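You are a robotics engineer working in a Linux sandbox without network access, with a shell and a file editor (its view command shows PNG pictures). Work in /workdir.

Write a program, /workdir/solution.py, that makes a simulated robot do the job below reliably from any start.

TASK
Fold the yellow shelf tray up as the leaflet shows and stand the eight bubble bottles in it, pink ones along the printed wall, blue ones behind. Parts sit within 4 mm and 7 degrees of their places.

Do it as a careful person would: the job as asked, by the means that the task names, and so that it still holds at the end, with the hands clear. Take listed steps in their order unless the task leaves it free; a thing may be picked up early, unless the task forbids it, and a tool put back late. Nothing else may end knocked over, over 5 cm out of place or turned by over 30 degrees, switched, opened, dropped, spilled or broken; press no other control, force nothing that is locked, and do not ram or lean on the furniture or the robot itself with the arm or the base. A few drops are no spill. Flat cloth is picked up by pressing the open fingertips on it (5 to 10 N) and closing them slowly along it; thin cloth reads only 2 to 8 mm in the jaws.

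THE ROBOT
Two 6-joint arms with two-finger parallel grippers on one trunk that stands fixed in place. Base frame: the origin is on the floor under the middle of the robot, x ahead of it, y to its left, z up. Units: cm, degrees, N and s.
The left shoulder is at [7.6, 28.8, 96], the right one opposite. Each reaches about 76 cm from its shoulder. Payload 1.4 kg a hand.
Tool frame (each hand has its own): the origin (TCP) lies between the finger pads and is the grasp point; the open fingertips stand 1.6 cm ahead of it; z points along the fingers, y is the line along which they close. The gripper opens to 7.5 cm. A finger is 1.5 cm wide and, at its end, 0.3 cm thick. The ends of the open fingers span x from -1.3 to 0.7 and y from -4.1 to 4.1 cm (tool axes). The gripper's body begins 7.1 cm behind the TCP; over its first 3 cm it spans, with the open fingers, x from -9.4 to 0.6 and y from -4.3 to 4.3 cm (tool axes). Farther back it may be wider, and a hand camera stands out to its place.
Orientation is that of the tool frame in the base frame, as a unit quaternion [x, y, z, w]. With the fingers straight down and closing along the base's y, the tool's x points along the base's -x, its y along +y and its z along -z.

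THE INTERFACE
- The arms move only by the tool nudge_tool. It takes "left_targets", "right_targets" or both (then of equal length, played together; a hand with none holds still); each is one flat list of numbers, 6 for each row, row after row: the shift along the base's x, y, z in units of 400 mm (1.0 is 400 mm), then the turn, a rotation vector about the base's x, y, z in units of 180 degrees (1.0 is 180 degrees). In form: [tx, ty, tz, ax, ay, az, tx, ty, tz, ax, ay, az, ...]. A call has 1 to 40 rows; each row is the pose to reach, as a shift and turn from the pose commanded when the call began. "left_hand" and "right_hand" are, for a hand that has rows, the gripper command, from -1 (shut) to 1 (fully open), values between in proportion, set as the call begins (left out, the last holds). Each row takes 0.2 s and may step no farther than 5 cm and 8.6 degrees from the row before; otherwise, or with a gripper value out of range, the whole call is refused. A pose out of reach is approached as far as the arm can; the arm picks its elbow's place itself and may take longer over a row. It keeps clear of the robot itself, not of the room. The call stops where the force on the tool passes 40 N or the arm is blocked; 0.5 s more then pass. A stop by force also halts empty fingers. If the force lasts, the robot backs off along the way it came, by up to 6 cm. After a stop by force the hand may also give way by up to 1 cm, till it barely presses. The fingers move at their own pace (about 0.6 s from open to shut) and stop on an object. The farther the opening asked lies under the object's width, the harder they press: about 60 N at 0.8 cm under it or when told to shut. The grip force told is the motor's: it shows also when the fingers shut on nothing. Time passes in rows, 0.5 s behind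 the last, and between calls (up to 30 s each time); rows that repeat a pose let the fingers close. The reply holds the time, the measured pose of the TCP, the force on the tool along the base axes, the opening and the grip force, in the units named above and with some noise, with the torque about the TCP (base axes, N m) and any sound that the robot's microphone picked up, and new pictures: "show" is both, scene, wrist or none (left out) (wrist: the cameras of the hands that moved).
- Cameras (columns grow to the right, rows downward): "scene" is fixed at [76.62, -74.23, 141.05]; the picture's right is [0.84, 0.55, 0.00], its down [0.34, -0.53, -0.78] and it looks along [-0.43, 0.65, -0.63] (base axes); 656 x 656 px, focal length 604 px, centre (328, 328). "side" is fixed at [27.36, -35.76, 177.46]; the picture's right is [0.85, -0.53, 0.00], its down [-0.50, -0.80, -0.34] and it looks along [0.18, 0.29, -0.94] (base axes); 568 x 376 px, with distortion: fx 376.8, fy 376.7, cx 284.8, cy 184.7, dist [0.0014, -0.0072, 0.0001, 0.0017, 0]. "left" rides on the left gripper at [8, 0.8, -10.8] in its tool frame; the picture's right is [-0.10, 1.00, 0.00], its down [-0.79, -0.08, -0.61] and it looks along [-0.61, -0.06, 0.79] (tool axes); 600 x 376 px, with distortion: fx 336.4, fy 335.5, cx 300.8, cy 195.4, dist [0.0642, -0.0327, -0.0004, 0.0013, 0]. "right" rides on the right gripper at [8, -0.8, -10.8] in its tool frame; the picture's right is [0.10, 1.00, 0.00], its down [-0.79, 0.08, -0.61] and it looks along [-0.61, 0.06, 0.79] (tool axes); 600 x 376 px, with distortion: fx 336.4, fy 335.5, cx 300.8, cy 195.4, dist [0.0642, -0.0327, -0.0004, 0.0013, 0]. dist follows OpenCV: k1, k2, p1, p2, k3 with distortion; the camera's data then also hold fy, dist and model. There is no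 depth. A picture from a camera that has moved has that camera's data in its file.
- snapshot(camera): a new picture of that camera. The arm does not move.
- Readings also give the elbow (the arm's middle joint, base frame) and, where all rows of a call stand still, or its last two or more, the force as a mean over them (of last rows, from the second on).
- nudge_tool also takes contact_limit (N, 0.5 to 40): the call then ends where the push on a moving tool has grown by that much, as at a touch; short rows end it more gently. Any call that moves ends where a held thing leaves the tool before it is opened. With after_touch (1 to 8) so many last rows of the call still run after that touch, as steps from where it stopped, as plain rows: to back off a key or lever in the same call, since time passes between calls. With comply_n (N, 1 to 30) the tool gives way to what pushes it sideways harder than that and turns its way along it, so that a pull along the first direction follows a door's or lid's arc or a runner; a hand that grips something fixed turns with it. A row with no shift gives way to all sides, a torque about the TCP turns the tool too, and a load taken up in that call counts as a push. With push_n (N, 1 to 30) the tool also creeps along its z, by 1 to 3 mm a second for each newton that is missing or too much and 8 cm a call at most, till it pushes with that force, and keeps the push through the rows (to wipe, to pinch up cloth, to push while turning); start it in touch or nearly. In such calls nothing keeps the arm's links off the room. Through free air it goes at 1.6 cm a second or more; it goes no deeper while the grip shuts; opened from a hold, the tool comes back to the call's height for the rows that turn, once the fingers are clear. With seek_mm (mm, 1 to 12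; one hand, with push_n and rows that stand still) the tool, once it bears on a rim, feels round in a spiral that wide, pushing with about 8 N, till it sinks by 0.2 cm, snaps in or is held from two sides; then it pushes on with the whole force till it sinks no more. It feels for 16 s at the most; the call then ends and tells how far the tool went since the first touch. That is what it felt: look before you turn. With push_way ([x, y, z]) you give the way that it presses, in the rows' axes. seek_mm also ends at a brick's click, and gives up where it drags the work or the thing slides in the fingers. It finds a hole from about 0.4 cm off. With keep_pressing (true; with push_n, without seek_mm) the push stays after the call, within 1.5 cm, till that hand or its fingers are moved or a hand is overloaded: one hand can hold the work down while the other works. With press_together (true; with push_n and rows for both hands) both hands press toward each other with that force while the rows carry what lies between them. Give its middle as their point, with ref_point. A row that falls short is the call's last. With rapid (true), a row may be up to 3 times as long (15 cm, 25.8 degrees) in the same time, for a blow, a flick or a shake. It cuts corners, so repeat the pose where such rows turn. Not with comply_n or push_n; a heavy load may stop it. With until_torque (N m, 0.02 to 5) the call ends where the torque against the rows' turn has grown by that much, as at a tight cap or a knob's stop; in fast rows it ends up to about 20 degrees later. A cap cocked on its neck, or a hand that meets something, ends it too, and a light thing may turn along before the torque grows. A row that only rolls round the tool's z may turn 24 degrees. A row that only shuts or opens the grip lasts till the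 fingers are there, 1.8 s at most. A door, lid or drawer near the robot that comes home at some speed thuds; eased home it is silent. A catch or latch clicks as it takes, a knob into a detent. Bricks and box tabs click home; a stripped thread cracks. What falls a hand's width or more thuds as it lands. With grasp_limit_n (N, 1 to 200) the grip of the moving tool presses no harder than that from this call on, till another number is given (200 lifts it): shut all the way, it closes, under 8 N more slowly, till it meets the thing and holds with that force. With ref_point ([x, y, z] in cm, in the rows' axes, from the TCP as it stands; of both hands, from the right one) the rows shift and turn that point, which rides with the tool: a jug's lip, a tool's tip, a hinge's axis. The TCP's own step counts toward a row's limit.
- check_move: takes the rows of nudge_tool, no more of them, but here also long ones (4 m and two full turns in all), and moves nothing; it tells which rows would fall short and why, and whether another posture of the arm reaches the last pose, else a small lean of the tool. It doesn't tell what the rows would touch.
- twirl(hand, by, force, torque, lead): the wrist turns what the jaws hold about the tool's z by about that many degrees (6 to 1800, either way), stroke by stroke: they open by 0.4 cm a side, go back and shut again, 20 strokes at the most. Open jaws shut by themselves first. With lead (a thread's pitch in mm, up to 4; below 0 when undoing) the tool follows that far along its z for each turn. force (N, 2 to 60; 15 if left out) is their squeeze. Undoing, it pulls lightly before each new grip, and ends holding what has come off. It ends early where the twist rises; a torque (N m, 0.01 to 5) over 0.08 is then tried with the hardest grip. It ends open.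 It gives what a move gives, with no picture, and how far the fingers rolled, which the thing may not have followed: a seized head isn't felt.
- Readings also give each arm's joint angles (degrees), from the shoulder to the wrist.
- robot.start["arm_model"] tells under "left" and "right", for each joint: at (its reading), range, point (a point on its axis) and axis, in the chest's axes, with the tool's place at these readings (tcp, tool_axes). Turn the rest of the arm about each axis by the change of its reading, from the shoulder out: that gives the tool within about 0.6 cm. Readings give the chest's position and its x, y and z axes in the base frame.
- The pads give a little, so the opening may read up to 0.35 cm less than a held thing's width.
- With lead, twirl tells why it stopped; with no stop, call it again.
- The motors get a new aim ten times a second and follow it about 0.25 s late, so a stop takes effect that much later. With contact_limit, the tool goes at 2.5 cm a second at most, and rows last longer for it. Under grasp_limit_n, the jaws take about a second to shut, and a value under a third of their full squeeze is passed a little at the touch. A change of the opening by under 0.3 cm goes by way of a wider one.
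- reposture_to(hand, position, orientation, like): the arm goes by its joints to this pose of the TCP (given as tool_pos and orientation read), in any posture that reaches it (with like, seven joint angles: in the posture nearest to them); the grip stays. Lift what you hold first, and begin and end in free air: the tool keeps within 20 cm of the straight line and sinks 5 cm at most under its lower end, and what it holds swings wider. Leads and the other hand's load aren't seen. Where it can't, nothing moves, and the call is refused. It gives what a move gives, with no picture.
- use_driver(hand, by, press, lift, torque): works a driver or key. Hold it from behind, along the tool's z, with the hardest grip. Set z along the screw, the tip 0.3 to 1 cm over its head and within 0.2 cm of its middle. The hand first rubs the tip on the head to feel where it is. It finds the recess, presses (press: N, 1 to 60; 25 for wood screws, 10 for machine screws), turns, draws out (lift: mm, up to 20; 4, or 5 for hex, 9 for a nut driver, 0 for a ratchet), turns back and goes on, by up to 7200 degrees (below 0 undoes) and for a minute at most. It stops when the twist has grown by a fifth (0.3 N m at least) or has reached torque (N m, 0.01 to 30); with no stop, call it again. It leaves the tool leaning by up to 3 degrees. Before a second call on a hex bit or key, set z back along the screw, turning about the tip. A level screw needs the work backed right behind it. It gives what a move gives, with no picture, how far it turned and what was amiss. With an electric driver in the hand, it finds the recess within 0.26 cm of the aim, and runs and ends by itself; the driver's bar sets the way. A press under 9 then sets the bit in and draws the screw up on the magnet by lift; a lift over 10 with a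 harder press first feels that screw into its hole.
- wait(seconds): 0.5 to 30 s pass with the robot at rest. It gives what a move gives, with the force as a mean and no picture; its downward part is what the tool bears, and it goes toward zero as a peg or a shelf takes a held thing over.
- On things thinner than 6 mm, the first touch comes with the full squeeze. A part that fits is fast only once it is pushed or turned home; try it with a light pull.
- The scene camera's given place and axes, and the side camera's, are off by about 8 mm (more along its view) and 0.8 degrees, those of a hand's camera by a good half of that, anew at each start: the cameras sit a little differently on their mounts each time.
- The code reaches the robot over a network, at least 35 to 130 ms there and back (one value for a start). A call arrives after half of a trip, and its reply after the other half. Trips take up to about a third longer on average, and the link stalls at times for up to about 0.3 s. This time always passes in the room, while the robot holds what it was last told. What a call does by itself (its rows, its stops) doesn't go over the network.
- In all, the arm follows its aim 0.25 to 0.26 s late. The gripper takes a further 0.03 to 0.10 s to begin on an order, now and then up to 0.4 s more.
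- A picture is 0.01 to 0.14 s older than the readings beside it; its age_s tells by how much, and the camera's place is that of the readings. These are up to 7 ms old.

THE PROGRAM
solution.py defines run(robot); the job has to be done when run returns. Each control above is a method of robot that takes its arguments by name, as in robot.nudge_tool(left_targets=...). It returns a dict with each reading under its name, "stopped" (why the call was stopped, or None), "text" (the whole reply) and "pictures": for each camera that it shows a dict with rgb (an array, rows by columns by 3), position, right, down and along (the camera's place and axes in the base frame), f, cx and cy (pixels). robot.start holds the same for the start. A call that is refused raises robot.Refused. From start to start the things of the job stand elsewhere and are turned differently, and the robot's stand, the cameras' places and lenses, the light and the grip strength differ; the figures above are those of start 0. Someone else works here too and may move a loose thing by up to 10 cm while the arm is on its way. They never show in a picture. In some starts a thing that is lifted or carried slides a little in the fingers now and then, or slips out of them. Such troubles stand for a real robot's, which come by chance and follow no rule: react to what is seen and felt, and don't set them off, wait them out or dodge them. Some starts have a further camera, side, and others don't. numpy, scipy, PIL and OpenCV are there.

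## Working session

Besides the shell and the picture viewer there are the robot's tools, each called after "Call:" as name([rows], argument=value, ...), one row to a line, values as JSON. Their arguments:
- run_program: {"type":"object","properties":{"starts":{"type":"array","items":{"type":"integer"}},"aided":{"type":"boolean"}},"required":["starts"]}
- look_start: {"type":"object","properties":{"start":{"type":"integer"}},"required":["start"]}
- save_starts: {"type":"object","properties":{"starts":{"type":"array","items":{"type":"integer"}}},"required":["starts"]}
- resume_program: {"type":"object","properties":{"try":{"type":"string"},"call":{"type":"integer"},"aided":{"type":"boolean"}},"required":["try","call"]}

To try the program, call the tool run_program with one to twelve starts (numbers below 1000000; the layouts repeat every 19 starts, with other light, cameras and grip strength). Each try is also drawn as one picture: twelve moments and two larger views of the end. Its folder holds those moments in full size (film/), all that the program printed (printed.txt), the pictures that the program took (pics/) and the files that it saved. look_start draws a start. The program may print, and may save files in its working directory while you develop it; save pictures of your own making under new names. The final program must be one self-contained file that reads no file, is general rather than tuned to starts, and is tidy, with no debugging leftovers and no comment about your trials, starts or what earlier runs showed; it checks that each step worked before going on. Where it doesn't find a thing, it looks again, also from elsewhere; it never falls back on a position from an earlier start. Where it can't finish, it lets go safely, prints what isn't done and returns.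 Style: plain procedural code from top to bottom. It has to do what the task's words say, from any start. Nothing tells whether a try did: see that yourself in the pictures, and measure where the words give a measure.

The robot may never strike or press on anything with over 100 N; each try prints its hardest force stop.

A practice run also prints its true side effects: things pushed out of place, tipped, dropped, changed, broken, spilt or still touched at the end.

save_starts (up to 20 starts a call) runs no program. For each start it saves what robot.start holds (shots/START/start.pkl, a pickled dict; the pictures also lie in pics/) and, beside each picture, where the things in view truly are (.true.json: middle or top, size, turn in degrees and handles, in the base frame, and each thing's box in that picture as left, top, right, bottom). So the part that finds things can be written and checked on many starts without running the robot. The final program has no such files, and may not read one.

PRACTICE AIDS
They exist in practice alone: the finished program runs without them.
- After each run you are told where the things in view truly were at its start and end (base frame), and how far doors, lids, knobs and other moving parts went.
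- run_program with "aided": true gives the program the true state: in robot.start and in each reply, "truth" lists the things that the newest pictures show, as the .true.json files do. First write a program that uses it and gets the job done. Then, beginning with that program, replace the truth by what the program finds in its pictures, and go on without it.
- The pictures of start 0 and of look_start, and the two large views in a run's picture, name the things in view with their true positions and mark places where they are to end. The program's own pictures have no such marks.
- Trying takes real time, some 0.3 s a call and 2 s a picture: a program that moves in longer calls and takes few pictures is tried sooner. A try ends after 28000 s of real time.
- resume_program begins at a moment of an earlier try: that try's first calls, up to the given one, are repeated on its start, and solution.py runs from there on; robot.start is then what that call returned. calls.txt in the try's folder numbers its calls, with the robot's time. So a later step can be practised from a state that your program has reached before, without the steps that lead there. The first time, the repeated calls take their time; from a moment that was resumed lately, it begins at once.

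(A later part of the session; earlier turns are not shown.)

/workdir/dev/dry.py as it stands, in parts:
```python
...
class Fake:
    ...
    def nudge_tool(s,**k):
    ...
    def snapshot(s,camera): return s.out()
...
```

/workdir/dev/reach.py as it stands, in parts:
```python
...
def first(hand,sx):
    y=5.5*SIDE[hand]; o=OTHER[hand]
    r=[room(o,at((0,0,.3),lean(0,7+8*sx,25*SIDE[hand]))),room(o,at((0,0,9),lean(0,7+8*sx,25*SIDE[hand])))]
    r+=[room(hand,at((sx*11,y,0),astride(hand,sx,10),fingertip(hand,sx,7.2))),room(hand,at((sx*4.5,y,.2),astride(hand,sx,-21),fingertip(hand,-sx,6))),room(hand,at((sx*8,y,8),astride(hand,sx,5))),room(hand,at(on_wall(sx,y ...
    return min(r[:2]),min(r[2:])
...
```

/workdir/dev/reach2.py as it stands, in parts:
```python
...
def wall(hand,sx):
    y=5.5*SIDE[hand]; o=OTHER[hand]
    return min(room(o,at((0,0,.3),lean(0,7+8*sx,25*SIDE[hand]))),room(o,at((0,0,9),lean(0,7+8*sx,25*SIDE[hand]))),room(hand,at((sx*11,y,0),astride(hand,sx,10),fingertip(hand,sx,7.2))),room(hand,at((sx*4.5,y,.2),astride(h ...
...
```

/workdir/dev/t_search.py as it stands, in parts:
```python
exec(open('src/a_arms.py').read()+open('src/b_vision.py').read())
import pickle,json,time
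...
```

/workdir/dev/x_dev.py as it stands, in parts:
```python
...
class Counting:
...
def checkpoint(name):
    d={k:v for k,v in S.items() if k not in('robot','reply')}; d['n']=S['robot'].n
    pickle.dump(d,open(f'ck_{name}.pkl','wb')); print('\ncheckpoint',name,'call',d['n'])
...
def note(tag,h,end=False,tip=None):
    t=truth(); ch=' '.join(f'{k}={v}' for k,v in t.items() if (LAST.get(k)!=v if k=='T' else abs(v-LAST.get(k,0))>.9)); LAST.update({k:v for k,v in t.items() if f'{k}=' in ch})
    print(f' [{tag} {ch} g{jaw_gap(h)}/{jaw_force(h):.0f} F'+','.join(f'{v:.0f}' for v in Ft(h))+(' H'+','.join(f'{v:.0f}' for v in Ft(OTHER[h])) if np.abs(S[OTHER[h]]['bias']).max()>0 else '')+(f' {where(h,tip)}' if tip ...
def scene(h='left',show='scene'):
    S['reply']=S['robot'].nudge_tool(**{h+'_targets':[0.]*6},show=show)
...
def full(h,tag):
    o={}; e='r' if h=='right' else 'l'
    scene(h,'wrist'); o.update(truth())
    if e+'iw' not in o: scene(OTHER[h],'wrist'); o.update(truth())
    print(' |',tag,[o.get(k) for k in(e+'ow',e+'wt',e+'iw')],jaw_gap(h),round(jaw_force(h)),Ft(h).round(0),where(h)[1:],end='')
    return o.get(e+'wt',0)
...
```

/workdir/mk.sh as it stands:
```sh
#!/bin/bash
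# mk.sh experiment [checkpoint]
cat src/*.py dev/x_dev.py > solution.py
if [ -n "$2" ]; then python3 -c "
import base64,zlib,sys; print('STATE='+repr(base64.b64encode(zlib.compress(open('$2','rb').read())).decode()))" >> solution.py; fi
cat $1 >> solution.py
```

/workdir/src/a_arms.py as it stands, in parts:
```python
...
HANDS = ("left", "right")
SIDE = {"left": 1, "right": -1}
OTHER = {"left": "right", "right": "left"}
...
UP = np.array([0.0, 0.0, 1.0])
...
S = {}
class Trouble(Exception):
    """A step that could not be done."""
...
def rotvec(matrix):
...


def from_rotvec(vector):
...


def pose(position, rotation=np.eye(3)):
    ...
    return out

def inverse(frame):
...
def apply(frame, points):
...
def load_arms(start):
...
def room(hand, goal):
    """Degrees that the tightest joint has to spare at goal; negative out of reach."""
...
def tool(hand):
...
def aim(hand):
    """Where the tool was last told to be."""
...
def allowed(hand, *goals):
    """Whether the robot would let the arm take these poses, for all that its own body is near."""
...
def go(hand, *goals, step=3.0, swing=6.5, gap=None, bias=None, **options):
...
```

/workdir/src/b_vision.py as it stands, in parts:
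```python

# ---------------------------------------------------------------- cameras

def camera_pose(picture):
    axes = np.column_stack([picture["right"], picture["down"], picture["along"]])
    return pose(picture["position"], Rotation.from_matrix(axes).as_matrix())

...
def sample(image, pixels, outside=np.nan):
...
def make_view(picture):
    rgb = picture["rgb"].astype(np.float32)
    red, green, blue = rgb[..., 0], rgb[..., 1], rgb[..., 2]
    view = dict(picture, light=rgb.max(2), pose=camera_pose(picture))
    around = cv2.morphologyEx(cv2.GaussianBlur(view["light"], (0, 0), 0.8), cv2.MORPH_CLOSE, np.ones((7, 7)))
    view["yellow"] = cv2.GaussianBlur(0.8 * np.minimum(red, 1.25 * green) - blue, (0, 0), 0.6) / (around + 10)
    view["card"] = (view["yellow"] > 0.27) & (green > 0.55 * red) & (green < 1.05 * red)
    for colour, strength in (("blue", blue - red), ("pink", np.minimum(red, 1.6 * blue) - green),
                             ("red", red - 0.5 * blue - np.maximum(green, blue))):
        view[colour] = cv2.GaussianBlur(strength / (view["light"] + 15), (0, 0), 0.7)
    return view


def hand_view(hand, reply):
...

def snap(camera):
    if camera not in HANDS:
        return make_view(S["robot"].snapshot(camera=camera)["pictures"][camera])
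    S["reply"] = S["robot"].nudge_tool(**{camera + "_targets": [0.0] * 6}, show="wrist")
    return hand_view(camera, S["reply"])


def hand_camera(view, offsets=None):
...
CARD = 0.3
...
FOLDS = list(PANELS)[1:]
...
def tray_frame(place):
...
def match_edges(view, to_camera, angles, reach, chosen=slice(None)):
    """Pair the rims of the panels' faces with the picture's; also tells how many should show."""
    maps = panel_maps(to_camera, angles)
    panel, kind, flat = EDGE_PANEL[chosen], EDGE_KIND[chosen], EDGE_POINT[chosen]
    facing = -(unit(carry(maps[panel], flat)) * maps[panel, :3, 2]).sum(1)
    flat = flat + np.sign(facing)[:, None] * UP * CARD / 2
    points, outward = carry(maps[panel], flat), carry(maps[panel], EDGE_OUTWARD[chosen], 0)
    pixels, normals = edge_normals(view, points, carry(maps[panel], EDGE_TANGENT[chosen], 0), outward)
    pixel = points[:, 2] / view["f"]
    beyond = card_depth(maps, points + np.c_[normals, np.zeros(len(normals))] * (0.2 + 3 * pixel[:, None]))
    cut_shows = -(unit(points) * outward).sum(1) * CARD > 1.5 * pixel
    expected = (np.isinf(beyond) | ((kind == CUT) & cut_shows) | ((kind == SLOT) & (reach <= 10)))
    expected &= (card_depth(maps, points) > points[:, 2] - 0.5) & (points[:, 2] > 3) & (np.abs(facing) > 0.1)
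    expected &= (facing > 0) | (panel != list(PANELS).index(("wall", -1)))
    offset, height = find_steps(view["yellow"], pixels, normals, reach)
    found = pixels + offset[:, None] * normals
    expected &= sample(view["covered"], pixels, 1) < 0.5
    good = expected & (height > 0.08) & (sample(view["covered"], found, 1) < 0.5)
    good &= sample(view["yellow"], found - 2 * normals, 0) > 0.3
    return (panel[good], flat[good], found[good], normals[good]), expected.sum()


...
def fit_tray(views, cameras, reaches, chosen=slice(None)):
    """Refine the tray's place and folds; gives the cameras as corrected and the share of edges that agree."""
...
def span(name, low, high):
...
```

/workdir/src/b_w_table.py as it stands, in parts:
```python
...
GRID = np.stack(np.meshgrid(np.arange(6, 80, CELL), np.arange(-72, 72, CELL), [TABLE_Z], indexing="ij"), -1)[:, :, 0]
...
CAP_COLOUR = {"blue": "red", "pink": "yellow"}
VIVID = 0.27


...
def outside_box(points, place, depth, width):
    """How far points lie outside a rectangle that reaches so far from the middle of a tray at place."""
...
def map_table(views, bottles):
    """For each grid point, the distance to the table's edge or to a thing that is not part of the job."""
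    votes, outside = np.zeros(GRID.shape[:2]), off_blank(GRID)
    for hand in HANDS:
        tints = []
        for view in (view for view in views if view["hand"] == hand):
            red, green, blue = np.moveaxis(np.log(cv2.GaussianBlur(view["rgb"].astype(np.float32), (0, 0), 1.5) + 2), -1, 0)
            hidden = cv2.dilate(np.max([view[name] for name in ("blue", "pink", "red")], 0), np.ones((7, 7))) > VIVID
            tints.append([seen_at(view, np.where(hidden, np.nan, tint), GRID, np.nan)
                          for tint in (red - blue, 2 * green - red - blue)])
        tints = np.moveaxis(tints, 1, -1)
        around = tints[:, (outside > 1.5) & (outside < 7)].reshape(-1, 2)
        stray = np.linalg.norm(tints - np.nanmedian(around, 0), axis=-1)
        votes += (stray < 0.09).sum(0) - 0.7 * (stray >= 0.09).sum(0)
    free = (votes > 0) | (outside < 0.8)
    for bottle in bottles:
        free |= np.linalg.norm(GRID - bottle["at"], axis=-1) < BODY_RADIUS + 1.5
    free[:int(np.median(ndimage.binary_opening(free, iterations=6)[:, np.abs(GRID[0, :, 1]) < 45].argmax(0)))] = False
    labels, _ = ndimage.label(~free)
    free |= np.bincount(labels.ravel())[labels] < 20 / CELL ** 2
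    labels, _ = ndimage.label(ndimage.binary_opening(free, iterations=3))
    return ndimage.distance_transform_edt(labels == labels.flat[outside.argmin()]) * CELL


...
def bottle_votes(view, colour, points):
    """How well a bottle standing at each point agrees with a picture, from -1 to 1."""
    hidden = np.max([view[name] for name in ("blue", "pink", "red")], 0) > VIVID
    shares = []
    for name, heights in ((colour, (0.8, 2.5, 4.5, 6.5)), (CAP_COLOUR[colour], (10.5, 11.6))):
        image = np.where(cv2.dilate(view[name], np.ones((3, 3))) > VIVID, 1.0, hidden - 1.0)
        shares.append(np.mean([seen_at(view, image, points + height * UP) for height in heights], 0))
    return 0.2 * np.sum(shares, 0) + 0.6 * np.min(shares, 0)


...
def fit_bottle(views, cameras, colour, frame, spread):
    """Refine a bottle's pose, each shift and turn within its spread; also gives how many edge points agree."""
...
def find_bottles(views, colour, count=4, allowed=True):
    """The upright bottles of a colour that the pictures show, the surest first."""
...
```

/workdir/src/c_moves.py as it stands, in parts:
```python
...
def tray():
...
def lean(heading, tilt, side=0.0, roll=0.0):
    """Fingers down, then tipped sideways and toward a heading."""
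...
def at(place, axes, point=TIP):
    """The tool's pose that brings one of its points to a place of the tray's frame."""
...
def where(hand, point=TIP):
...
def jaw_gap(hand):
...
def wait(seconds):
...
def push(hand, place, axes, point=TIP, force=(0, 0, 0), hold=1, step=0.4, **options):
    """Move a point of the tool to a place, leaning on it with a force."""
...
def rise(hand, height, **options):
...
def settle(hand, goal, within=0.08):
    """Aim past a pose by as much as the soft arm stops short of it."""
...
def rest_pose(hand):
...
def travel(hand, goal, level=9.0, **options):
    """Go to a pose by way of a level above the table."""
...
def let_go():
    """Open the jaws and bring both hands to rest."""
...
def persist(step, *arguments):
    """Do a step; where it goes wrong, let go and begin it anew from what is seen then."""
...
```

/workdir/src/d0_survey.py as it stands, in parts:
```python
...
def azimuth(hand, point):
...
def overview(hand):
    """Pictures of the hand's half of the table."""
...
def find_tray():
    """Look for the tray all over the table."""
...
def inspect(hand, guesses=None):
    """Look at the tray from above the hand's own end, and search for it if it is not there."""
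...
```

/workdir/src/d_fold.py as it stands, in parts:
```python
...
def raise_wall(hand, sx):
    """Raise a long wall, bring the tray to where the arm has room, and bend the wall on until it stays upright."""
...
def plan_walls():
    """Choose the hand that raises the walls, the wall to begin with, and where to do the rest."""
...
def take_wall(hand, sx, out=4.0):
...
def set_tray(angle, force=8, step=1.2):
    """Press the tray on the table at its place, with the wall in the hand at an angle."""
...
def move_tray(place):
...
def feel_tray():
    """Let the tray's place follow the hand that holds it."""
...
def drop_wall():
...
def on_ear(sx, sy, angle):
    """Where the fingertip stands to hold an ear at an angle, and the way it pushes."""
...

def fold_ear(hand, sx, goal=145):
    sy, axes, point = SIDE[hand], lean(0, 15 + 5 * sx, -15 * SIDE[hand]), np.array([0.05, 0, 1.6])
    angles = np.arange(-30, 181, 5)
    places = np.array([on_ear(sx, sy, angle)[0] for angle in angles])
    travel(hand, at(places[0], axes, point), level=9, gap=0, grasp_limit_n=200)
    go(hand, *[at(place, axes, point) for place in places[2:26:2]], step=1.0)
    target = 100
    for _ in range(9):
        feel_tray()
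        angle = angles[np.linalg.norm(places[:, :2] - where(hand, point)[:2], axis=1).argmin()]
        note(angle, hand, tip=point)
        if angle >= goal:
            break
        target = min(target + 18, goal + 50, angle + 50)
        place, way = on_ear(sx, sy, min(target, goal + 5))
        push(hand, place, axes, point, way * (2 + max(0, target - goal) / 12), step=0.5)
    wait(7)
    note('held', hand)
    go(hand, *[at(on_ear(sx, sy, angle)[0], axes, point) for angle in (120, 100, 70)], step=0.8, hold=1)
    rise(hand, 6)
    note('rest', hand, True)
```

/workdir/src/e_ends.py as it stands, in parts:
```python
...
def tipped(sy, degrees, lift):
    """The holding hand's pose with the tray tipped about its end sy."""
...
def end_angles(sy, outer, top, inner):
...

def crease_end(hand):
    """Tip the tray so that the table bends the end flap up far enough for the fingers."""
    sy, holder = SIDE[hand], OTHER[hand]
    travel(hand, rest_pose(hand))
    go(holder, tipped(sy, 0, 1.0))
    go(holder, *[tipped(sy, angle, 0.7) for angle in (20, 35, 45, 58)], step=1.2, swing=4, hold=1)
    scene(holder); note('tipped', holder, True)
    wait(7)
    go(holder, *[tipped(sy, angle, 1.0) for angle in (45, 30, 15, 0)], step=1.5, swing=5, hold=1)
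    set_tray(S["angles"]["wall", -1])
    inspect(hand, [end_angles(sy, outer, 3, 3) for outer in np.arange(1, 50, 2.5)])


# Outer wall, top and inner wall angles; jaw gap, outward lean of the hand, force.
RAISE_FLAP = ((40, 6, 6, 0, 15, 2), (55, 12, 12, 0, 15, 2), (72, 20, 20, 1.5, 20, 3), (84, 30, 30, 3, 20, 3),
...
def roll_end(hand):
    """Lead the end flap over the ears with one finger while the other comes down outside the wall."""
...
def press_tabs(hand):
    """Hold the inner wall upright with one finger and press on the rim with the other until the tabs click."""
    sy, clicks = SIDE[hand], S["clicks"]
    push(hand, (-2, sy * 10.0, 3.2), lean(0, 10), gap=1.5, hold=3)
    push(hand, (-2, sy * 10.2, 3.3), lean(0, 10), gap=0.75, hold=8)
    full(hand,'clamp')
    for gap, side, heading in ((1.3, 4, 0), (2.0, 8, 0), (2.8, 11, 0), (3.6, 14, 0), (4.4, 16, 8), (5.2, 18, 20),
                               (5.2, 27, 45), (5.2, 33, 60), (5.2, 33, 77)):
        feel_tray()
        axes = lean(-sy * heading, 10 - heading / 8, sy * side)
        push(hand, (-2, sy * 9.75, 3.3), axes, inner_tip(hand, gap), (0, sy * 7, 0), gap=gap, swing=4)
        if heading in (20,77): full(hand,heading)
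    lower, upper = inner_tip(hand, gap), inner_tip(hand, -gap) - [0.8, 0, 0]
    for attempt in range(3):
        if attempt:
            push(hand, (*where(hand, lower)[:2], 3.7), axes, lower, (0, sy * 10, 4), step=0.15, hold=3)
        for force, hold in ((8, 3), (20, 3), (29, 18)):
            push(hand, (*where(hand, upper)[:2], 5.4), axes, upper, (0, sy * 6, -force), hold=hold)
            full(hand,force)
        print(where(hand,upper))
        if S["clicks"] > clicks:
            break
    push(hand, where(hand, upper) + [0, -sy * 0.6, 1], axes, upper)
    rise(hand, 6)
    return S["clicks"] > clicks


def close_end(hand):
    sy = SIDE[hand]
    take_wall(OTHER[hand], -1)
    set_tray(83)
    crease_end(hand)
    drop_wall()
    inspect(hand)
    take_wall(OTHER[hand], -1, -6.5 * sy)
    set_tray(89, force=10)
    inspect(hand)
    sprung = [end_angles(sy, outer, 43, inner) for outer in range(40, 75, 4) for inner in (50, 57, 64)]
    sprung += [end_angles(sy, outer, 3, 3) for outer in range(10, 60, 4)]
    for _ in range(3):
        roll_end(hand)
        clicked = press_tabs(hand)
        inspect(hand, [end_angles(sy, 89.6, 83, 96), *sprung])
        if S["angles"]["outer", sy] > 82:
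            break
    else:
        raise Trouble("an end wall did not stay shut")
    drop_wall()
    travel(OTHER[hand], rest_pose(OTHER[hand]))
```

View /workdir/pics/a.png

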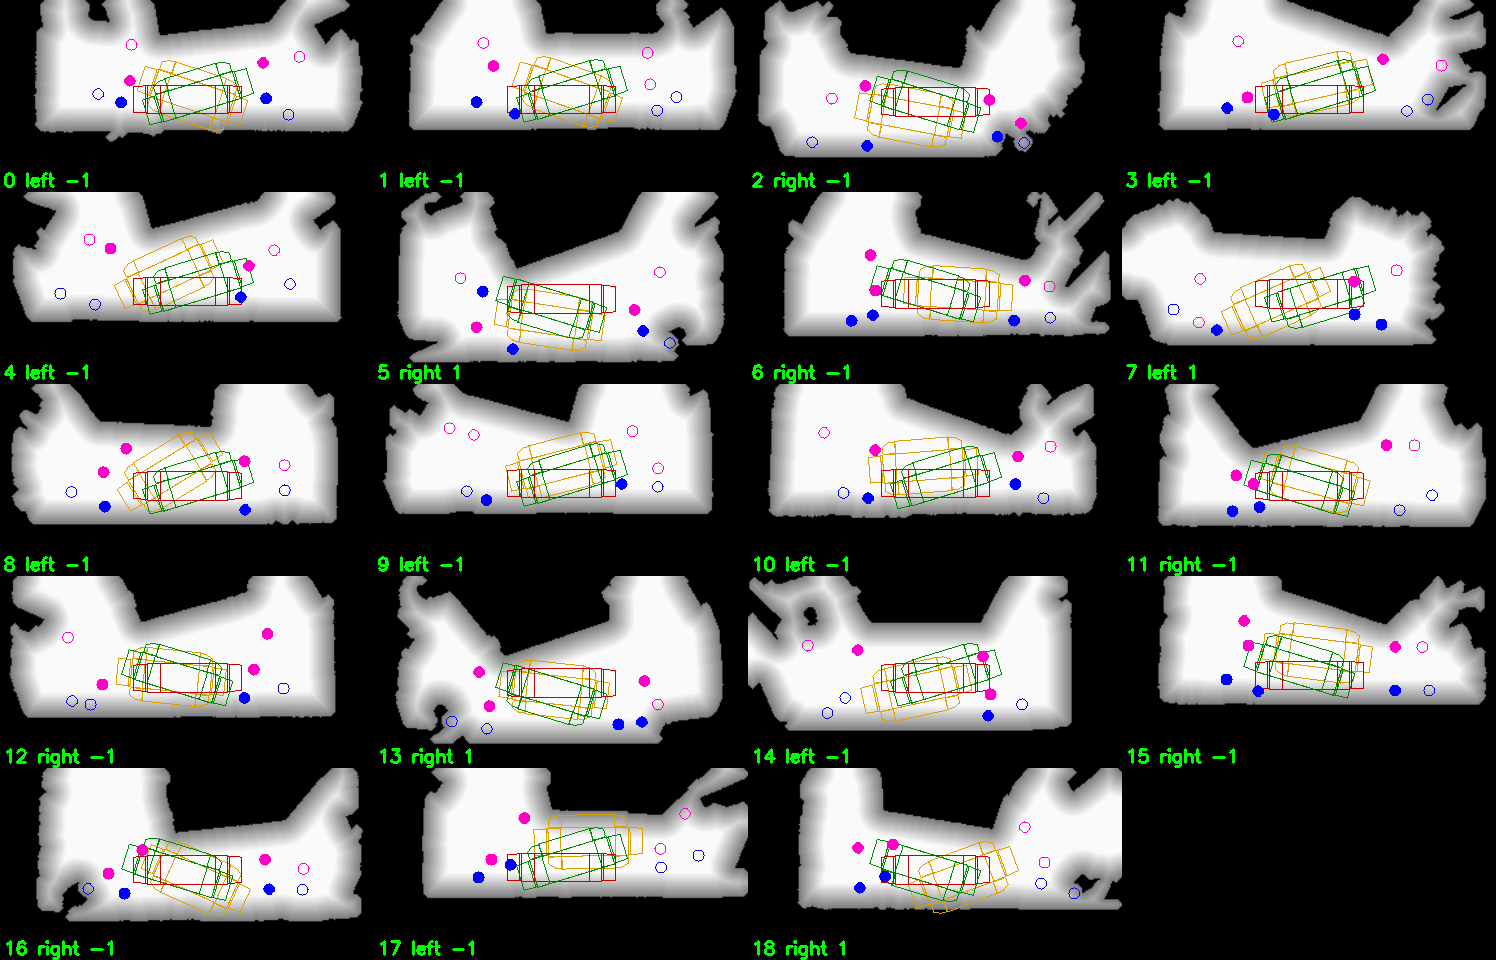

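```bash
cd /workdir; python3 - <<'E'
p='src/b_vision.py'; s=open(p).read()
s=s.replace('''        view[colour] = cv2.GaussianBlur(strength / (view["light"] + 15), (0, 0), 0.7)
    return view''','''        view[colour] = cv2.GaussianBlur(strength / (view["light"] + 15), (0, 0), 0.7)
    view["bottle"] = (np.max([view[colour] for colour in ("blue", "pink", "red")], 0) > VIVID).astype(np.float32)
    return view''')
s=s.replace('''# ---------------------------------------------------------------- cameras
''','''# ---------------------------------------------------------------- cameras

VIVID = 0.27

''')
s=s.replace('''    expected &= sample(view["covered"], pixels, 1) < 0.5
    good = expected & (height > 0.08) & (sample(view["covered"], found, 1) < 0.5)
''','''    expected &= (sample(view["covered"], pixels, 1) < 0.5) & (sample(view["bottle"], pixels - 2 * normals, 1) < 0.5)
    good = expected & (height > 0.08) & (sample(view["covered"], found, 1) < 0.5)
    good &= (sample(view["bottle"], found + 2 * normals, 1) < 0.5)
''')
s=s.replace('''def snap(camera):
    if camera not in HANDS:
        return make_view(S["robot"].snapshot(camera=camera)["pictures"][camera])
    S["reply"] = S["robot"].nudge_tool(**{camera + "_targets": [0.0] * 6}, show="wrist")
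    return hand_view(camera, S["reply"])''','''def snap(hand):
    S["reply"] = S["robot"].nudge_tool(**{hand + "_targets": [0.0] * 6}, show="wrist")
    return hand_view(hand, S["reply"])''')
open(p,'w').write(s)

p='src/b_w_table.py'; s=open(p).read()
s=s.replace('VIVID = 0.27\n','')
s=s.replace('''hidden = cv2.dilate(np.max([view[name] for name in ("blue", "pink", "red")], 0), np.ones((7, 7))) > VIVID''','''hidden = cv2.dilate(view["bottle"], np.ones((7, 7))) > 0''')
s=s.replace('''    hidden = np.max([view[name] for name in ("blue", "pink", "red")], 0) > VIVID
''','').replace('1.0, hidden - 1.0)','1.0, view["bottle"] - 1)')
open(p,'w').write(s)

p='src/d_fold.py'; s=open(p).read()
i=s.index('def fold_ear')
s=s[:i]+'''def bend_ear(hand, sx, goal):
    sy, axes, point = SIDE[hand], lean(0, 15 + 5 * sx, -15 * SIDE[hand]), np.array([0.05, 0, 1.6])
    angles = np.arange(-30, 181, 5)
    places = np.array([on_ear(sx, sy, angle)[0] for angle in angles])
    travel(hand, at(places[0], axes, point), level=9, gap=0, grasp_limit_n=200)
    go(hand, *[at(place, axes, point) for place in places[2:26:2]], step=1.0)
    target = 100
    for _ in range(9):
        feel_tray()
        angle = angles[np.linalg.norm(places[:, :2] - where(hand, point)[:2], axis=1).argmin()]
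        note(angle, hand)
        if angle >= goal:
            break
        target = min(target + 18, goal + 50, angle + 50)
        place, way = on_ear(sx, sy, min(target, goal + 5))
        push(hand, place, axes, point, way * (2 + max(0, target - goal) / 12), step=0.5)
    wait(7)
    note('held', hand)
    go(hand, *[at(on_ear(sx, sy, angle)[0], axes, point) for angle in (120, 100, 70)], step=0.8, hold=1)
    rise(hand, 6)
    note('rest', hand, True)


def fold_ear(hand, sx):
    """Push an ear in at the hand's own end, while the other hand holds its wall."""
    name = ("ear", sx, SIDE[hand])
    inspect(hand, span(name, -15, 150))
    take_wall(OTHER[hand], sx)
    move_tray(S["work"])
    set_tray(86)
    inspect(hand)
    for goal in (142 - 3 * sx, 150, 155):
        if S["angles"][name] < 80:
            bend_ear(hand, sx, goal)
            inspect(hand, span(name, -15, 150))
    drop_wall()
    if S["angles"][name] < 75:
        raise Trouble("an ear did not stay in")
'''
open(p,'w').write(s)

p='src/e_ends.py'; s=open(p).read()
i=s.index('def crease_end'); j=s.index('# Outer wall, top')
s=s[:i]+'''def end_guesses(sy):
    """An end flap lying low, rolled over and sprung back, or latched."""
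    low = [end_angles(sy, outer, 3, 3) for outer in np.arange(1, 60, 3)]
    sprung = [end_angles(sy, outer, 43, inner) for outer in range(40, 75, 4) for inner in (50, 57, 64)]
    return [end_angles(sy, 89.6, 83, 96), *low, *sprung]


def crease_end(hand):
    """Tip the tray so that the table bends the end flap up far enough for the fingers."""
    sy, holder = SIDE[hand], OTHER[hand]
    inspect(hand, end_guesses(sy))
    take_wall(holder, -1)
    move_tray(S["work"] - [0, 3 * sy, -10 * sy])
    travel(hand, rest_pose(hand))
    go(holder, tipped(sy, 0, 1.0))
    go(holder, *[tipped(sy, angle, 0.7) for angle in (20, 35, 45, 58)], step=1.2, swing=4, hold=1)
    scene(holder); note('tipped', holder, True)
    wait(7)
    go(holder, *[tipped(sy, angle, 1.0) for angle in (45, 30, 15, 0)], step=1.5, swing=5, hold=1)
    move_tray(S["work"])
    drop_wall()
    inspect(hand, end_guesses(sy))
    if S["angles"]["outer", sy] < 12:
        raise Trouble("an end flap still lies flat")


'''+s[j:]
i=s.index('def close_end')
s=s[:i]+'''def close_end(hand):
    sy = SIDE[hand]
    inspect(hand, end_guesses(sy))
    take_wall(OTHER[hand], -1, 6.5)
    move_tray(S["work"] - [0, 2 * sy, 0])
    set_tray(89, force=10)
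    inspect(hand)
    for _ in range(3):
        if S["angles"]["outer", sy] < 82:
            roll_end(hand)
            press_tabs(hand)
            inspect(hand, end_guesses(sy))
    drop_wall()
    if S["angles"]["outer", sy] < 82:
        raise Trouble("an end wall did not stay shut")
'''
s=s.replace("    full(hand,'clamp')\n","").replace("        if heading in (20,77): full(hand,heading)\n","").replace("            full(hand,force)\n","").replace("        print(where(hand,upper))\n","        full(hand,attempt)\n")
open(p,'w').write(s)
E
cat > src/f_bottles.py <<'E'


# ---------------------------------------------------------------- bottles

CAP_HEIGHT, CAP_POINT = 10.7, np.array([-0.15, 0, 0.7])
STANDING = np.array([2, 2, 0.1, 0, 0, 0])
DANGLING = np.array([0.3, 0.3, 0.3, 0.04, 0.04, 0])
OVER_BOTTLES = 13.3
SLOTS = [(colour, np.array([x, y, CARD])) for colour, x in (("blue", 2.55), ("pink", -2.55)) for y in (7.2, -7.2, 2.4, -2.4)]


def hand_for(point):
    return "left" if point[1] > 0 else "right"


def on_cap(point, axes, lift=0.0):
    """The tool's pose with its jaws round the cap of a bottle that stands at a point."""
    return pose(point + (CAP_HEIGHT + lift) * UP - axes @ CAP_POINT, axes)


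def over_cap(point, axes):
    return on_cap(point, axes) @ pose(-5.5 * UP)


def grip_plan(hand, source, target, heading, lift):
    """The tool's axes for taking a bottle and for setting it down that leave the joints the most room."""
    def poses(point, axes):
        return [over_cap(point, axes), on_cap(point, axes), on_cap(point, axes, lift)]

    plans = []
    for tilt in (15, 10, 20, 5, 25, 0, 30, -5, 35, -10):
        far = lean(heading, tilt)
        for share in (1, 0.5, 0):
            near = lean(share * azimuth(hand, source), tilt)
            goals = poses(source, near) + poses(target, far)
            spare = min(room(hand, goal) for goal in goals)
            if spare > 0 and allowed(hand, *goals):
                if spare > 8:
                    return near, far
                plans.append((spare, near, far))
    if not plans:
        raise Trouble("a bottle is out of reach")
    return max(plans, key=lambda plan: plan[0])[1:]


def recount_bottles():
    """Look all over the table for the bottles that are not in the tray yet."""
    views, placed = overview("left") + overview("right"), [bottle for bottle in S["bottles"] if "slot" in bottle]
    S["bottles"] = placed
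    for colour in CAP_COLOUR:
        missing = 4 - sum(bottle["colour"] == colour for bottle in placed)
        S["bottles"] = S["bottles"] + find_bottles(views, colour, missing, outside_box(GRID, S["place"], 6, 11) > 0)


def grip_cap(hand, bottle, axes, gap):
    """Come down from over a bottle and grip its cap; gives the bottle's pose in the tool's frame."""
    goal = on_cap(bottle["at"], axes)
    go(hand, goal @ pose(-3 * UP), goal, step=1.2, gap=gap, hold=1)
    settle(hand, goal, 0.15)
    go(hand, aim(hand), gap=0, hold=4)
    if not 2.2 < jaw_gap(hand) < 3.4:
        raise Trouble("a cap is not in the jaws")
    S[hand]["holds"] = True
    view = snap(hand)
    frame, agreeing = fit_bottle([view], [hand_camera(view)], bottle["colour"], pose(bottle["at"]), STANDING)
    print('gap', jaw_gap(hand), agreeing, apply(inverse(tool(hand)) @ frame, CAP_HEIGHT * UP), end='')
    return inverse(tool(hand)) @ frame


def take_bottle(hand, bottle, axes):
    """Look at a bottle from close by and grip it."""
    travel(hand, over_cap(bottle["at"], axes), level=16, gap=7.5, hold=1, grasp_limit_n=200)
    seen = find_bottles([snap(hand)], bottle["colour"], 1, np.linalg.norm(GRID - bottle["at"], axis=-1) < 3.5)
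    if not seen:
        let_go()
        recount_bottles()
        raise Trouble("a bottle was not where it had been seen")
    bottle["at"] = seen[0]["at"]
    return grip_cap(hand, bottle, axes, 5.5)


def in_jaws(hand, colour, held):
    """Where the carried bottle sits in the tool's frame now."""
    view = snap(hand)
    frame, agreeing = fit_bottle([view], [hand_camera(view)], colour, tool(hand) @ held, DANGLING)
    change = inverse(tool(hand) @ held) @ frame
    print(' in jaws', agreeing, change[:3, 3], np.degrees(rotvec(change[:3, :3]))[:2], end='')
    return inverse(tool(hand)) @ frame


def standing(point, axes, held):
    """The tool's pose, with about these axes, that stands the held bottle upright at a point."""
    tip = np.cross(axes @ held[:3, 2], UP)
    axes = from_rotvec(tip) @ axes
    return pose(point - axes @ held[:3, 3], axes)


def set_down(hand, point, axes, held):
    go(hand, standing(point + 0.6 * UP, axes, held), step=1.0, hold=1)
    settle(hand, standing(point + 0.6 * UP, axes, held))
    go(hand, pose(-0.75 * UP) @ aim(hand), step=0.3, hold=1)
    S[hand]["holds"] = False
    go(hand, aim(hand), gap=3.9, hold=3)
    go(hand, aim(hand) @ pose(-5.5 * UP), step=1.5)


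def crowding(points):
    """How far points lie inside the room that the folding needs."""
    way = [outside_box(points, place, 16, 27) for place in np.linspace(S["place"], S["bending place"], 4)]
    return -np.min([*way, outside_box(points, S["work"], 17, 33)], 0)


def move_aside(bottle):
    """Stand a bottle on the nearest free spot outside that room."""
    hand, source = hand_for(bottle["at"]), bottle["at"]
    others = np.array([other["at"] for other in S["bottles"] if other is not bottle])
    reach = np.linalg.norm(GRID[..., :2] - S[hand]["points"][0, :2], axis=-1)
    spacing = np.linalg.norm(GRID[:, :, None] - others, axis=-1).min(-1)
    margin = np.min([S["clearance"] - 6, spacing - 7.5, -crowding(GRID) - 2, reach - 24, 53 - reach,
                     GRID[..., 1] * SIDE[hand]], 0)
    spot = GRID.reshape(-1, 3)[(np.minimum(margin, 0) - 0.01 * np.linalg.norm(GRID - source, axis=-1)).argmax()]
    lift = 1.5 if np.linalg.norm(np.linspace(source, spot, 30)[:, None] - others, axis=-1).min() > 5.5 else OVER_BOTTLES
    near, far = grip_plan(hand, source, spot, azimuth(hand, spot), lift)
    print('\nmove', bottle['colour'], source[:2], spot[:2], lift, round(np.degrees(np.arccos(-near[2, 2]))), end=' ')
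    held = take_bottle(hand, bottle, near)
    rise(hand, lift, step=2.0)
    go(hand, standing(spot + lift * UP, far, held), step=2.5, hold=1)
    set_down(hand, spot, far, in_jaws(hand, bottle["colour"], held))
    bottle["at"] = spot


def clear_room():
    """Move the bottles that stand where the hands will work, the outer ones first."""
    for bottle in sorted(S["bottles"], key=lambda bottle: -abs(bottle["at"][1])):
        if crowding(bottle["at"]) > 0:
            move_aside(bottle)
    for hand in HANDS:
        travel(hand, rest_pose(hand))


def view_slots(hand):
    """Look into the tray from above, and find the tray and the bottles in the hand's half of it anew."""
    travel(hand, at((-3.5, 6 * SIDE[hand], 20), lean(0, 3, -5 * SIDE[hand])), level=16, gap=7.5, hold=1)
    view = snap(hand)
    cameras, share = fit_tray([view], [hand_camera(view)], (24, 14, 8, 4, 3))
    print('\n slots', round(share, 2), S["place"], end=' ')
    if share < 0.3:
        find_tray()
        raise Trouble("the tray has moved")
    for bottle in S["bottles"]:
        if "slot" in bottle:
            bottle["at"] = apply(tray(), bottle["slot"] + bottle["error"])
            if bottle["slot"][1] * SIDE[hand] > 0:
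                frame, agreeing = fit_bottle([view], cameras, bottle["colour"], pose(bottle["at"]), STANDING / 4)
                bottle["at"] = frame[:3, 3]
                bottle["error"] = (apply(inverse(tray()), bottle["at"]) - bottle["slot"]) * [1, 1, 0]
                print(agreeing, bottle["error"][:2], terror(bottle["slot"]), end='; ')


def fill_slot(colour, slot):
    """Bring the nearest bottle of a colour to its place in the tray."""
    if sum(bottle["colour"] == colour for bottle in S["bottles"]) < 4:
        recount_bottles()
    loose = [bottle for bottle in S["bottles"] if bottle["colour"] == colour and "slot" not in bottle]
    if not loose:
        raise Trouble(f"a {colour} bottle is missing")
    target = apply(tray(), slot)
    bottle = min(loose, key=lambda bottle: np.linalg.norm(bottle["at"] - target) + 99 * (bottle["at"][1] * slot[1] < 0))
    hand = hand_for(bottle["at"])
    travel(OTHER[hand], rest_pose(OTHER[hand]))
    view_slots(hand)
    target = apply(tray(), slot)
    near, far = grip_plan(hand, bottle["at"], target, S["place"][2], OVER_BOTTLES)
    print('\nfill', colour, slot[:2], bottle["at"][:2], round(np.degrees(np.arccos(-near[2, 2]))), end=' ')
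    held = take_bottle(hand, bottle, near)
    rise(hand, OVER_BOTTLES, step=2.5)
    entry = apply(tray(), slot - [0.8 * (colour == "blue"), 0.8 * np.sign(slot[1]) * (abs(slot[1]) > 5), 0])
    go(hand, standing(entry + (OVER_BOTTLES - CARD) * UP, far, held), step=3.0, hold=1)
    held = in_jaws(hand, colour, held)
    settle(hand, standing(entry + 12.3 * UP, far, held), 0.15)
    go(hand, pose(-6 * UP) @ aim(hand), step=1.2, hold=1)
    settle(hand, standing(entry + 6 * UP, far, held), 0.15)
    go(hand, pose(-4.5 * UP) @ aim(hand), step=1.2)
    set_down(hand, target, far, in_jaws(hand, colour, held))
    bottle.update(slot=slot, error=np.zeros(3), at=target)
    view_slots(hand)
E
cat > src/g_run.py <<'E'


# ---------------------------------------------------------------- the job

def begin_walls():
    """Make room, and raise the first long wall."""
    if "first wall" in S:
        inspect(S["wall hand"], span(("wall", S["first wall"]), 0, 110))
    if "first wall" not in S or S["angles"]["wall", S["first wall"]] < 15:
        S["wall hand"], S["first wall"] = plan_walls()
    clear_room()
    raise_wall(S["wall hand"], S["first wall"])


def raise_walls():
    persist(begin_walls)
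    persist(raise_wall, S["wall hand"], -S["first wall"])


def fold_ears():
    for hand in HANDS:
        for sx in (1, -1):
            persist(fold_ear, hand, sx)


def fold_ends():
    for hand in HANDS:
        persist(crease_end, hand)
    checkpoint('crease')
    for hand in HANDS:
        persist(close_end, hand)


def fill_tray():
    for colour, slot in SLOTS:
        persist(fill_slot, colour, slot)
E
cat >> dev/x_dev.py <<'E'
def terror(slot):
    T=[t for t in S['reply'].get('truth',[]) if t['name']=='yellow shelf tray']; B=[t for t in S['reply'].get('truth',[]) if 'bottle' in t['name']]
    if not T or not B: return ''
    e=apply(inverse(tray_frame([*T[0]['centre'][:2],T[0]['yaw']+90])),np.array([b['centre'] for b in B]))[:,:2]-slot[:2]
    return e[np.linalg.norm(e,axis=1).argmin()]
def begin(robot):
    S.update(robot=Counting(robot),reply=robot.start,clicks=0,angles=dict.fromkeys(FOLDS,0.)); load_arms(robot.start)
def stages(names):
    for n in names.split():
        if n=='survey': persist(survey)
        else: globals()[n]()
        checkpoint(n); print('clock',S['reply']['clock'])
E
cat > dev/e44.py <<'E'
@guard
def run(robot):
    begin(robot); stages('survey raise_walls')
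E
./mk.sh dev/e44.py; python3 -c "import solution"
```

```text
(no output)
```

Call:
run_program(starts=[19], aided=true)

```text
start 19: the program ran to its end; ended at 353 s after 212 calls; force stops 2, the hardest at 40 N; side effects: shelf tray is still touched; shelf tray front is still touched; picture: runs/096_start19/film.png
truly, at the start (base frame, cm): yellow shelf tray middle [44.0, -1.8, 74.1], turned -108.0 degrees; small bubble bottle middle [41.3, 25.5, 79.9], turned 4.0 degrees; small bubble bottle middle [42.9, -30.2, 79.9], turned 167.0 degrees; small bubble bottle middle [44.5, 34.3, 79.9], turned 35.0 degrees; small bubble bottle middle [36.6, -38.7, 79.9], turned 72.0 degrees; small bubble bottle middle [56.8, -29.0, 79.9], turned 7.0 degrees; small bubble bottle middle [49.6, 22.2, 79.9], turned -28.0 degrees; small bubble bottle middle [58.8, -42.8, 79.9], turned 13.0 degrees; small bubble bottle middle [63.6, 21.7, 79.9], turned 69.0 degrees; yellow shelf tray left front ear middle [40.6, 12.5, 74.1], turned to -0.0 degrees (shut 90.0, open 0.0); yellow shelf tray front wall middle [36.5, 0.7, 74.1], turned to -0.0 degrees (shut 90.0, open 0.0); yellow shelf tray left outer wall middle [48.1, 10.5, 74.1], turned to 0.0 degrees (shut 90.0, open 0.0); yellow shelf tray left wall top middle [49.0, 13.2, 74.1], turned to -0.0 degrees (shut 90.0, open 0.0); yellow shelf tray left inner wall middle [49.8, 15.8, 74.1], turned to -0.0 degrees (shut 90.0, open 0.0); yellow shelf tray right front ear middle [32.7, -11.3, 74.1], turned to 0.0 degrees (shut 90.0, open 0.0); yellow shelf tray left back ear middle [55.3, 7.6, 74.1], turned to 0.0 degrees (shut 90.0, open 0.0)
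truly, at the end (base frame, cm): yellow shelf tray middle [44.8, -2.7, 74.1], turned -112.0 degrees; small bubble bottle middle [37.3, 34.9, 79.9], turned 20.0 degrees; small bubble bottle middle [43.2, -35.0, 79.9], turned 159.0 degrees; small bubble bottle middle [44.5, 34.3, 79.9], turned 35.0 degrees; small bubble bottle middle [36.6, -38.7, 79.9], turned 72.0 degrees; small bubble bottle middle [56.4, -35.0, 79.9], turned 0.0 degrees; small bubble bottle middle [53.0, 35.0, 79.9], turned -12.0 degrees; small bubble bottle middle [58.8, -42.8, 79.9], turned 13.0 degrees; small bubble bottle middle [63.6, 21.7, 79.9], turned 69.0 degrees; yellow shelf tray front wall middle [37.8, 0.2, 75.5], turned to 32.9 degrees (shut 90.0, open 0.0); yellow shelf tray left front ear middle [42.7, 11.7, 75.4], turned to 0.1 degrees (shut 90.0, open 0.0); yellow shelf tray back wall middle [52.1, -5.7, 74.2], turned to 0.3 degrees (shut 90.0, open 0.0); yellow shelf tray left outer wall middle [49.7, 9.4, 74.2], turned to 0.5 degrees (shut 90.0, open 0.0); yellow shelf tray left wall top middle [50.8, 11.9, 74.2], turned to -0.1 degrees (shut 90.0, open 0.0); yellow shelf tray right outer wall middle [39.8, -14.7, 74.2], turned to 1.0 degrees (shut 90.0, open 0.0); yellow shelf tray right back ear middle [47.2, -17.2, 74.2], turned to 0.4 degrees (shut 90.0, open 0.0)
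truly, parts that move: yellow shelf tray left front ear turns from 90 (shut) to 0 (open) degrees: -0 at the start, -0 to 0.2 on the way, 0.1 at the end; yellow shelf tray front wall turns from 90 (shut) to 0 (open) degrees: -0 at the start, -0 to 33.2 on the way, 32.9 at the end; yellow shelf tray left outer wall turns from 90 (shut) to 0 (open) degrees: 0 at the start, 0 to 0.7 on the way, 0.5 at the end; yellow shelf tray left wall top turns from 90 (shut) to 0 (open) degrees: -0 at the start, -0.1 to -0 on the way, -0.1 at the end; yellow shelf tray left inner wall turns from 90 (shut) to 0 (open) degrees: -0 at the start, -0 to -0 on the way, -0 at the end; yellow shelf tray right front ear turns from 90 (shut) to 0 (open) degrees: 0 at the start, 0 to 0.1 on the way, 0.1 at the end; yellow shelf tray left back ear turns from 90 (shut) to 0 (open) degrees: 0 at the start, 0 to 0.3 on the way, 0.3 at the end; yellow shelf tray right inner wall turns from 90 (shut) to 0 (open) degrees: -0 at the start, -0 to -0 on the way, -0 at the end
.1 g7.23/4 F-8,0,0 H4,0,14 [-10.29   6.14   0.15]] [1 fw=1.0 g7.01/6 F-12,-2,19 H5,0,15] [0 fw=2.4 g6.91/18 F-12,-3,18 H3,1,15] [-3 fw=6.8 g6.9/17 F-13,-2,18 H4,0,16] [-6 fw=11.2 g6.86/15 F-13,-3,17 H3,0,16] [-8 fw=13.8 g6.85/13 F-14,-2,18 H4,-0,16] [-10 fw=16.5 g6.82/12 F-13,-3,18 H4,-1,16] [-12 fw=19.7 g6.78/10 F-13,-2,17 H4,-0,16] [-15 fw=23.8 g6.74/8 F-14,-1,19 H4,0,15] [-18 T=([44.6, -2.2, 74.1], -111.0, 0) fw=26.4 g6.37/8 F-14,-2,18 H4,-0,15] [-21 fw=29.6 g6.14/11 F-13,-2,19 H4,-0,17] [rest fw=14.0 g7.5/0 F1,0,-1 H4,-0,18]

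 look164 0.98 [ 43.93  -2.3  -21.58] [-0.67 -0.1  -0.58] fw=14/13.9
 [touch  g7.23/2 F-7,1,0 H4,0,16 [-10.44   5.69   0.11]] [1 T=([44.7, -2.2, 74.1], -111.0, 0) g7.06/8 F-12,-0,16 H3,0,16]
  STOP call 170 stopped in row 2 (right hand): the force on the tool passed its limit at 40 N (the readings are from after the stop); the commanded pose is now the measured one

RETRY begin_walls () stopped in row 2 (right hand): the force on the tool passed its limit at 40 N (the readings are from after the stop); the commanded pose is now the measured one

 look179 0.68 [ 43.91  -2.64 -21.59] [-0.69 -0.04 -0.59] fw=95/14.2

 look183 0.68 [ 43.86  -2.65 -21.56] [-0.74 -0.05 -0.56] fw=97/14.2
 [pinch T=([44.6, -2.6, 74.1], -111.0, 0) g0.0/43 F1,-0,-1 [-5.35  5.69  1.96]]
RETRY begin_walls () the wall is not in the jaws

 look191 0.71 [ 43.88  -2.62 -21.56] [-0.72 -0.02 -0.56] fw=105/14.2

 look195 0.95 [ 43.86  -2.64 -21.6 ] [-0.74 -0.04 -0.6 ] fw=25/14.2

 look200 0.98 [ 43.94  -2.63 -22.05] [-0.66 -0.03 -1.05] fw=14/14.2
 [touch  g7.2/3 F-8,1,3 H3,-1,14 [-10.47   5.62   0.06]] [1 T=([44.6, -2.6, 74.1], -112.0, 0) fw=15.1 g7.01/7 F-13,-1,20 H3,2,14] [0 fw=16.3 g6.77/16 F-12,-1,20 H3,0,15] [-3 fw=20.2 g6.74/14 F-13,-1,20 H4,-0,16] [-6 fw=24.3 g6.69/11 F-13,-1,19 H3,0,16] [-8 T=([44.7, -2.6, 74.1], -112.0, 0) fw=27.7 g6.64/9 F-14,-2,19 H3,1,16] [-10 fw=30.5 g6.43/12 F-12,-2,20 H3,-0,16] [-12 fw=33.2 g6.4/9 F-13,-2,19 H3,0,16]
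  STOP call 212 stopped in row 2 (right hand): the force on the tool passed its limit at 40 N (the readings are from after the stop); the commanded pose is now the measured one

RETRY begin_walls () stopped in row 2 (right hand): the force on the tool passed its limit at 40 N (the readings are from after the stop); the commanded pose is now the measured one
TROUBLE stopped in row 2 (right hand): the force on the tool passed its limit at 40 N (the readings are from after the stop); the commanded pose is now the measured one
```

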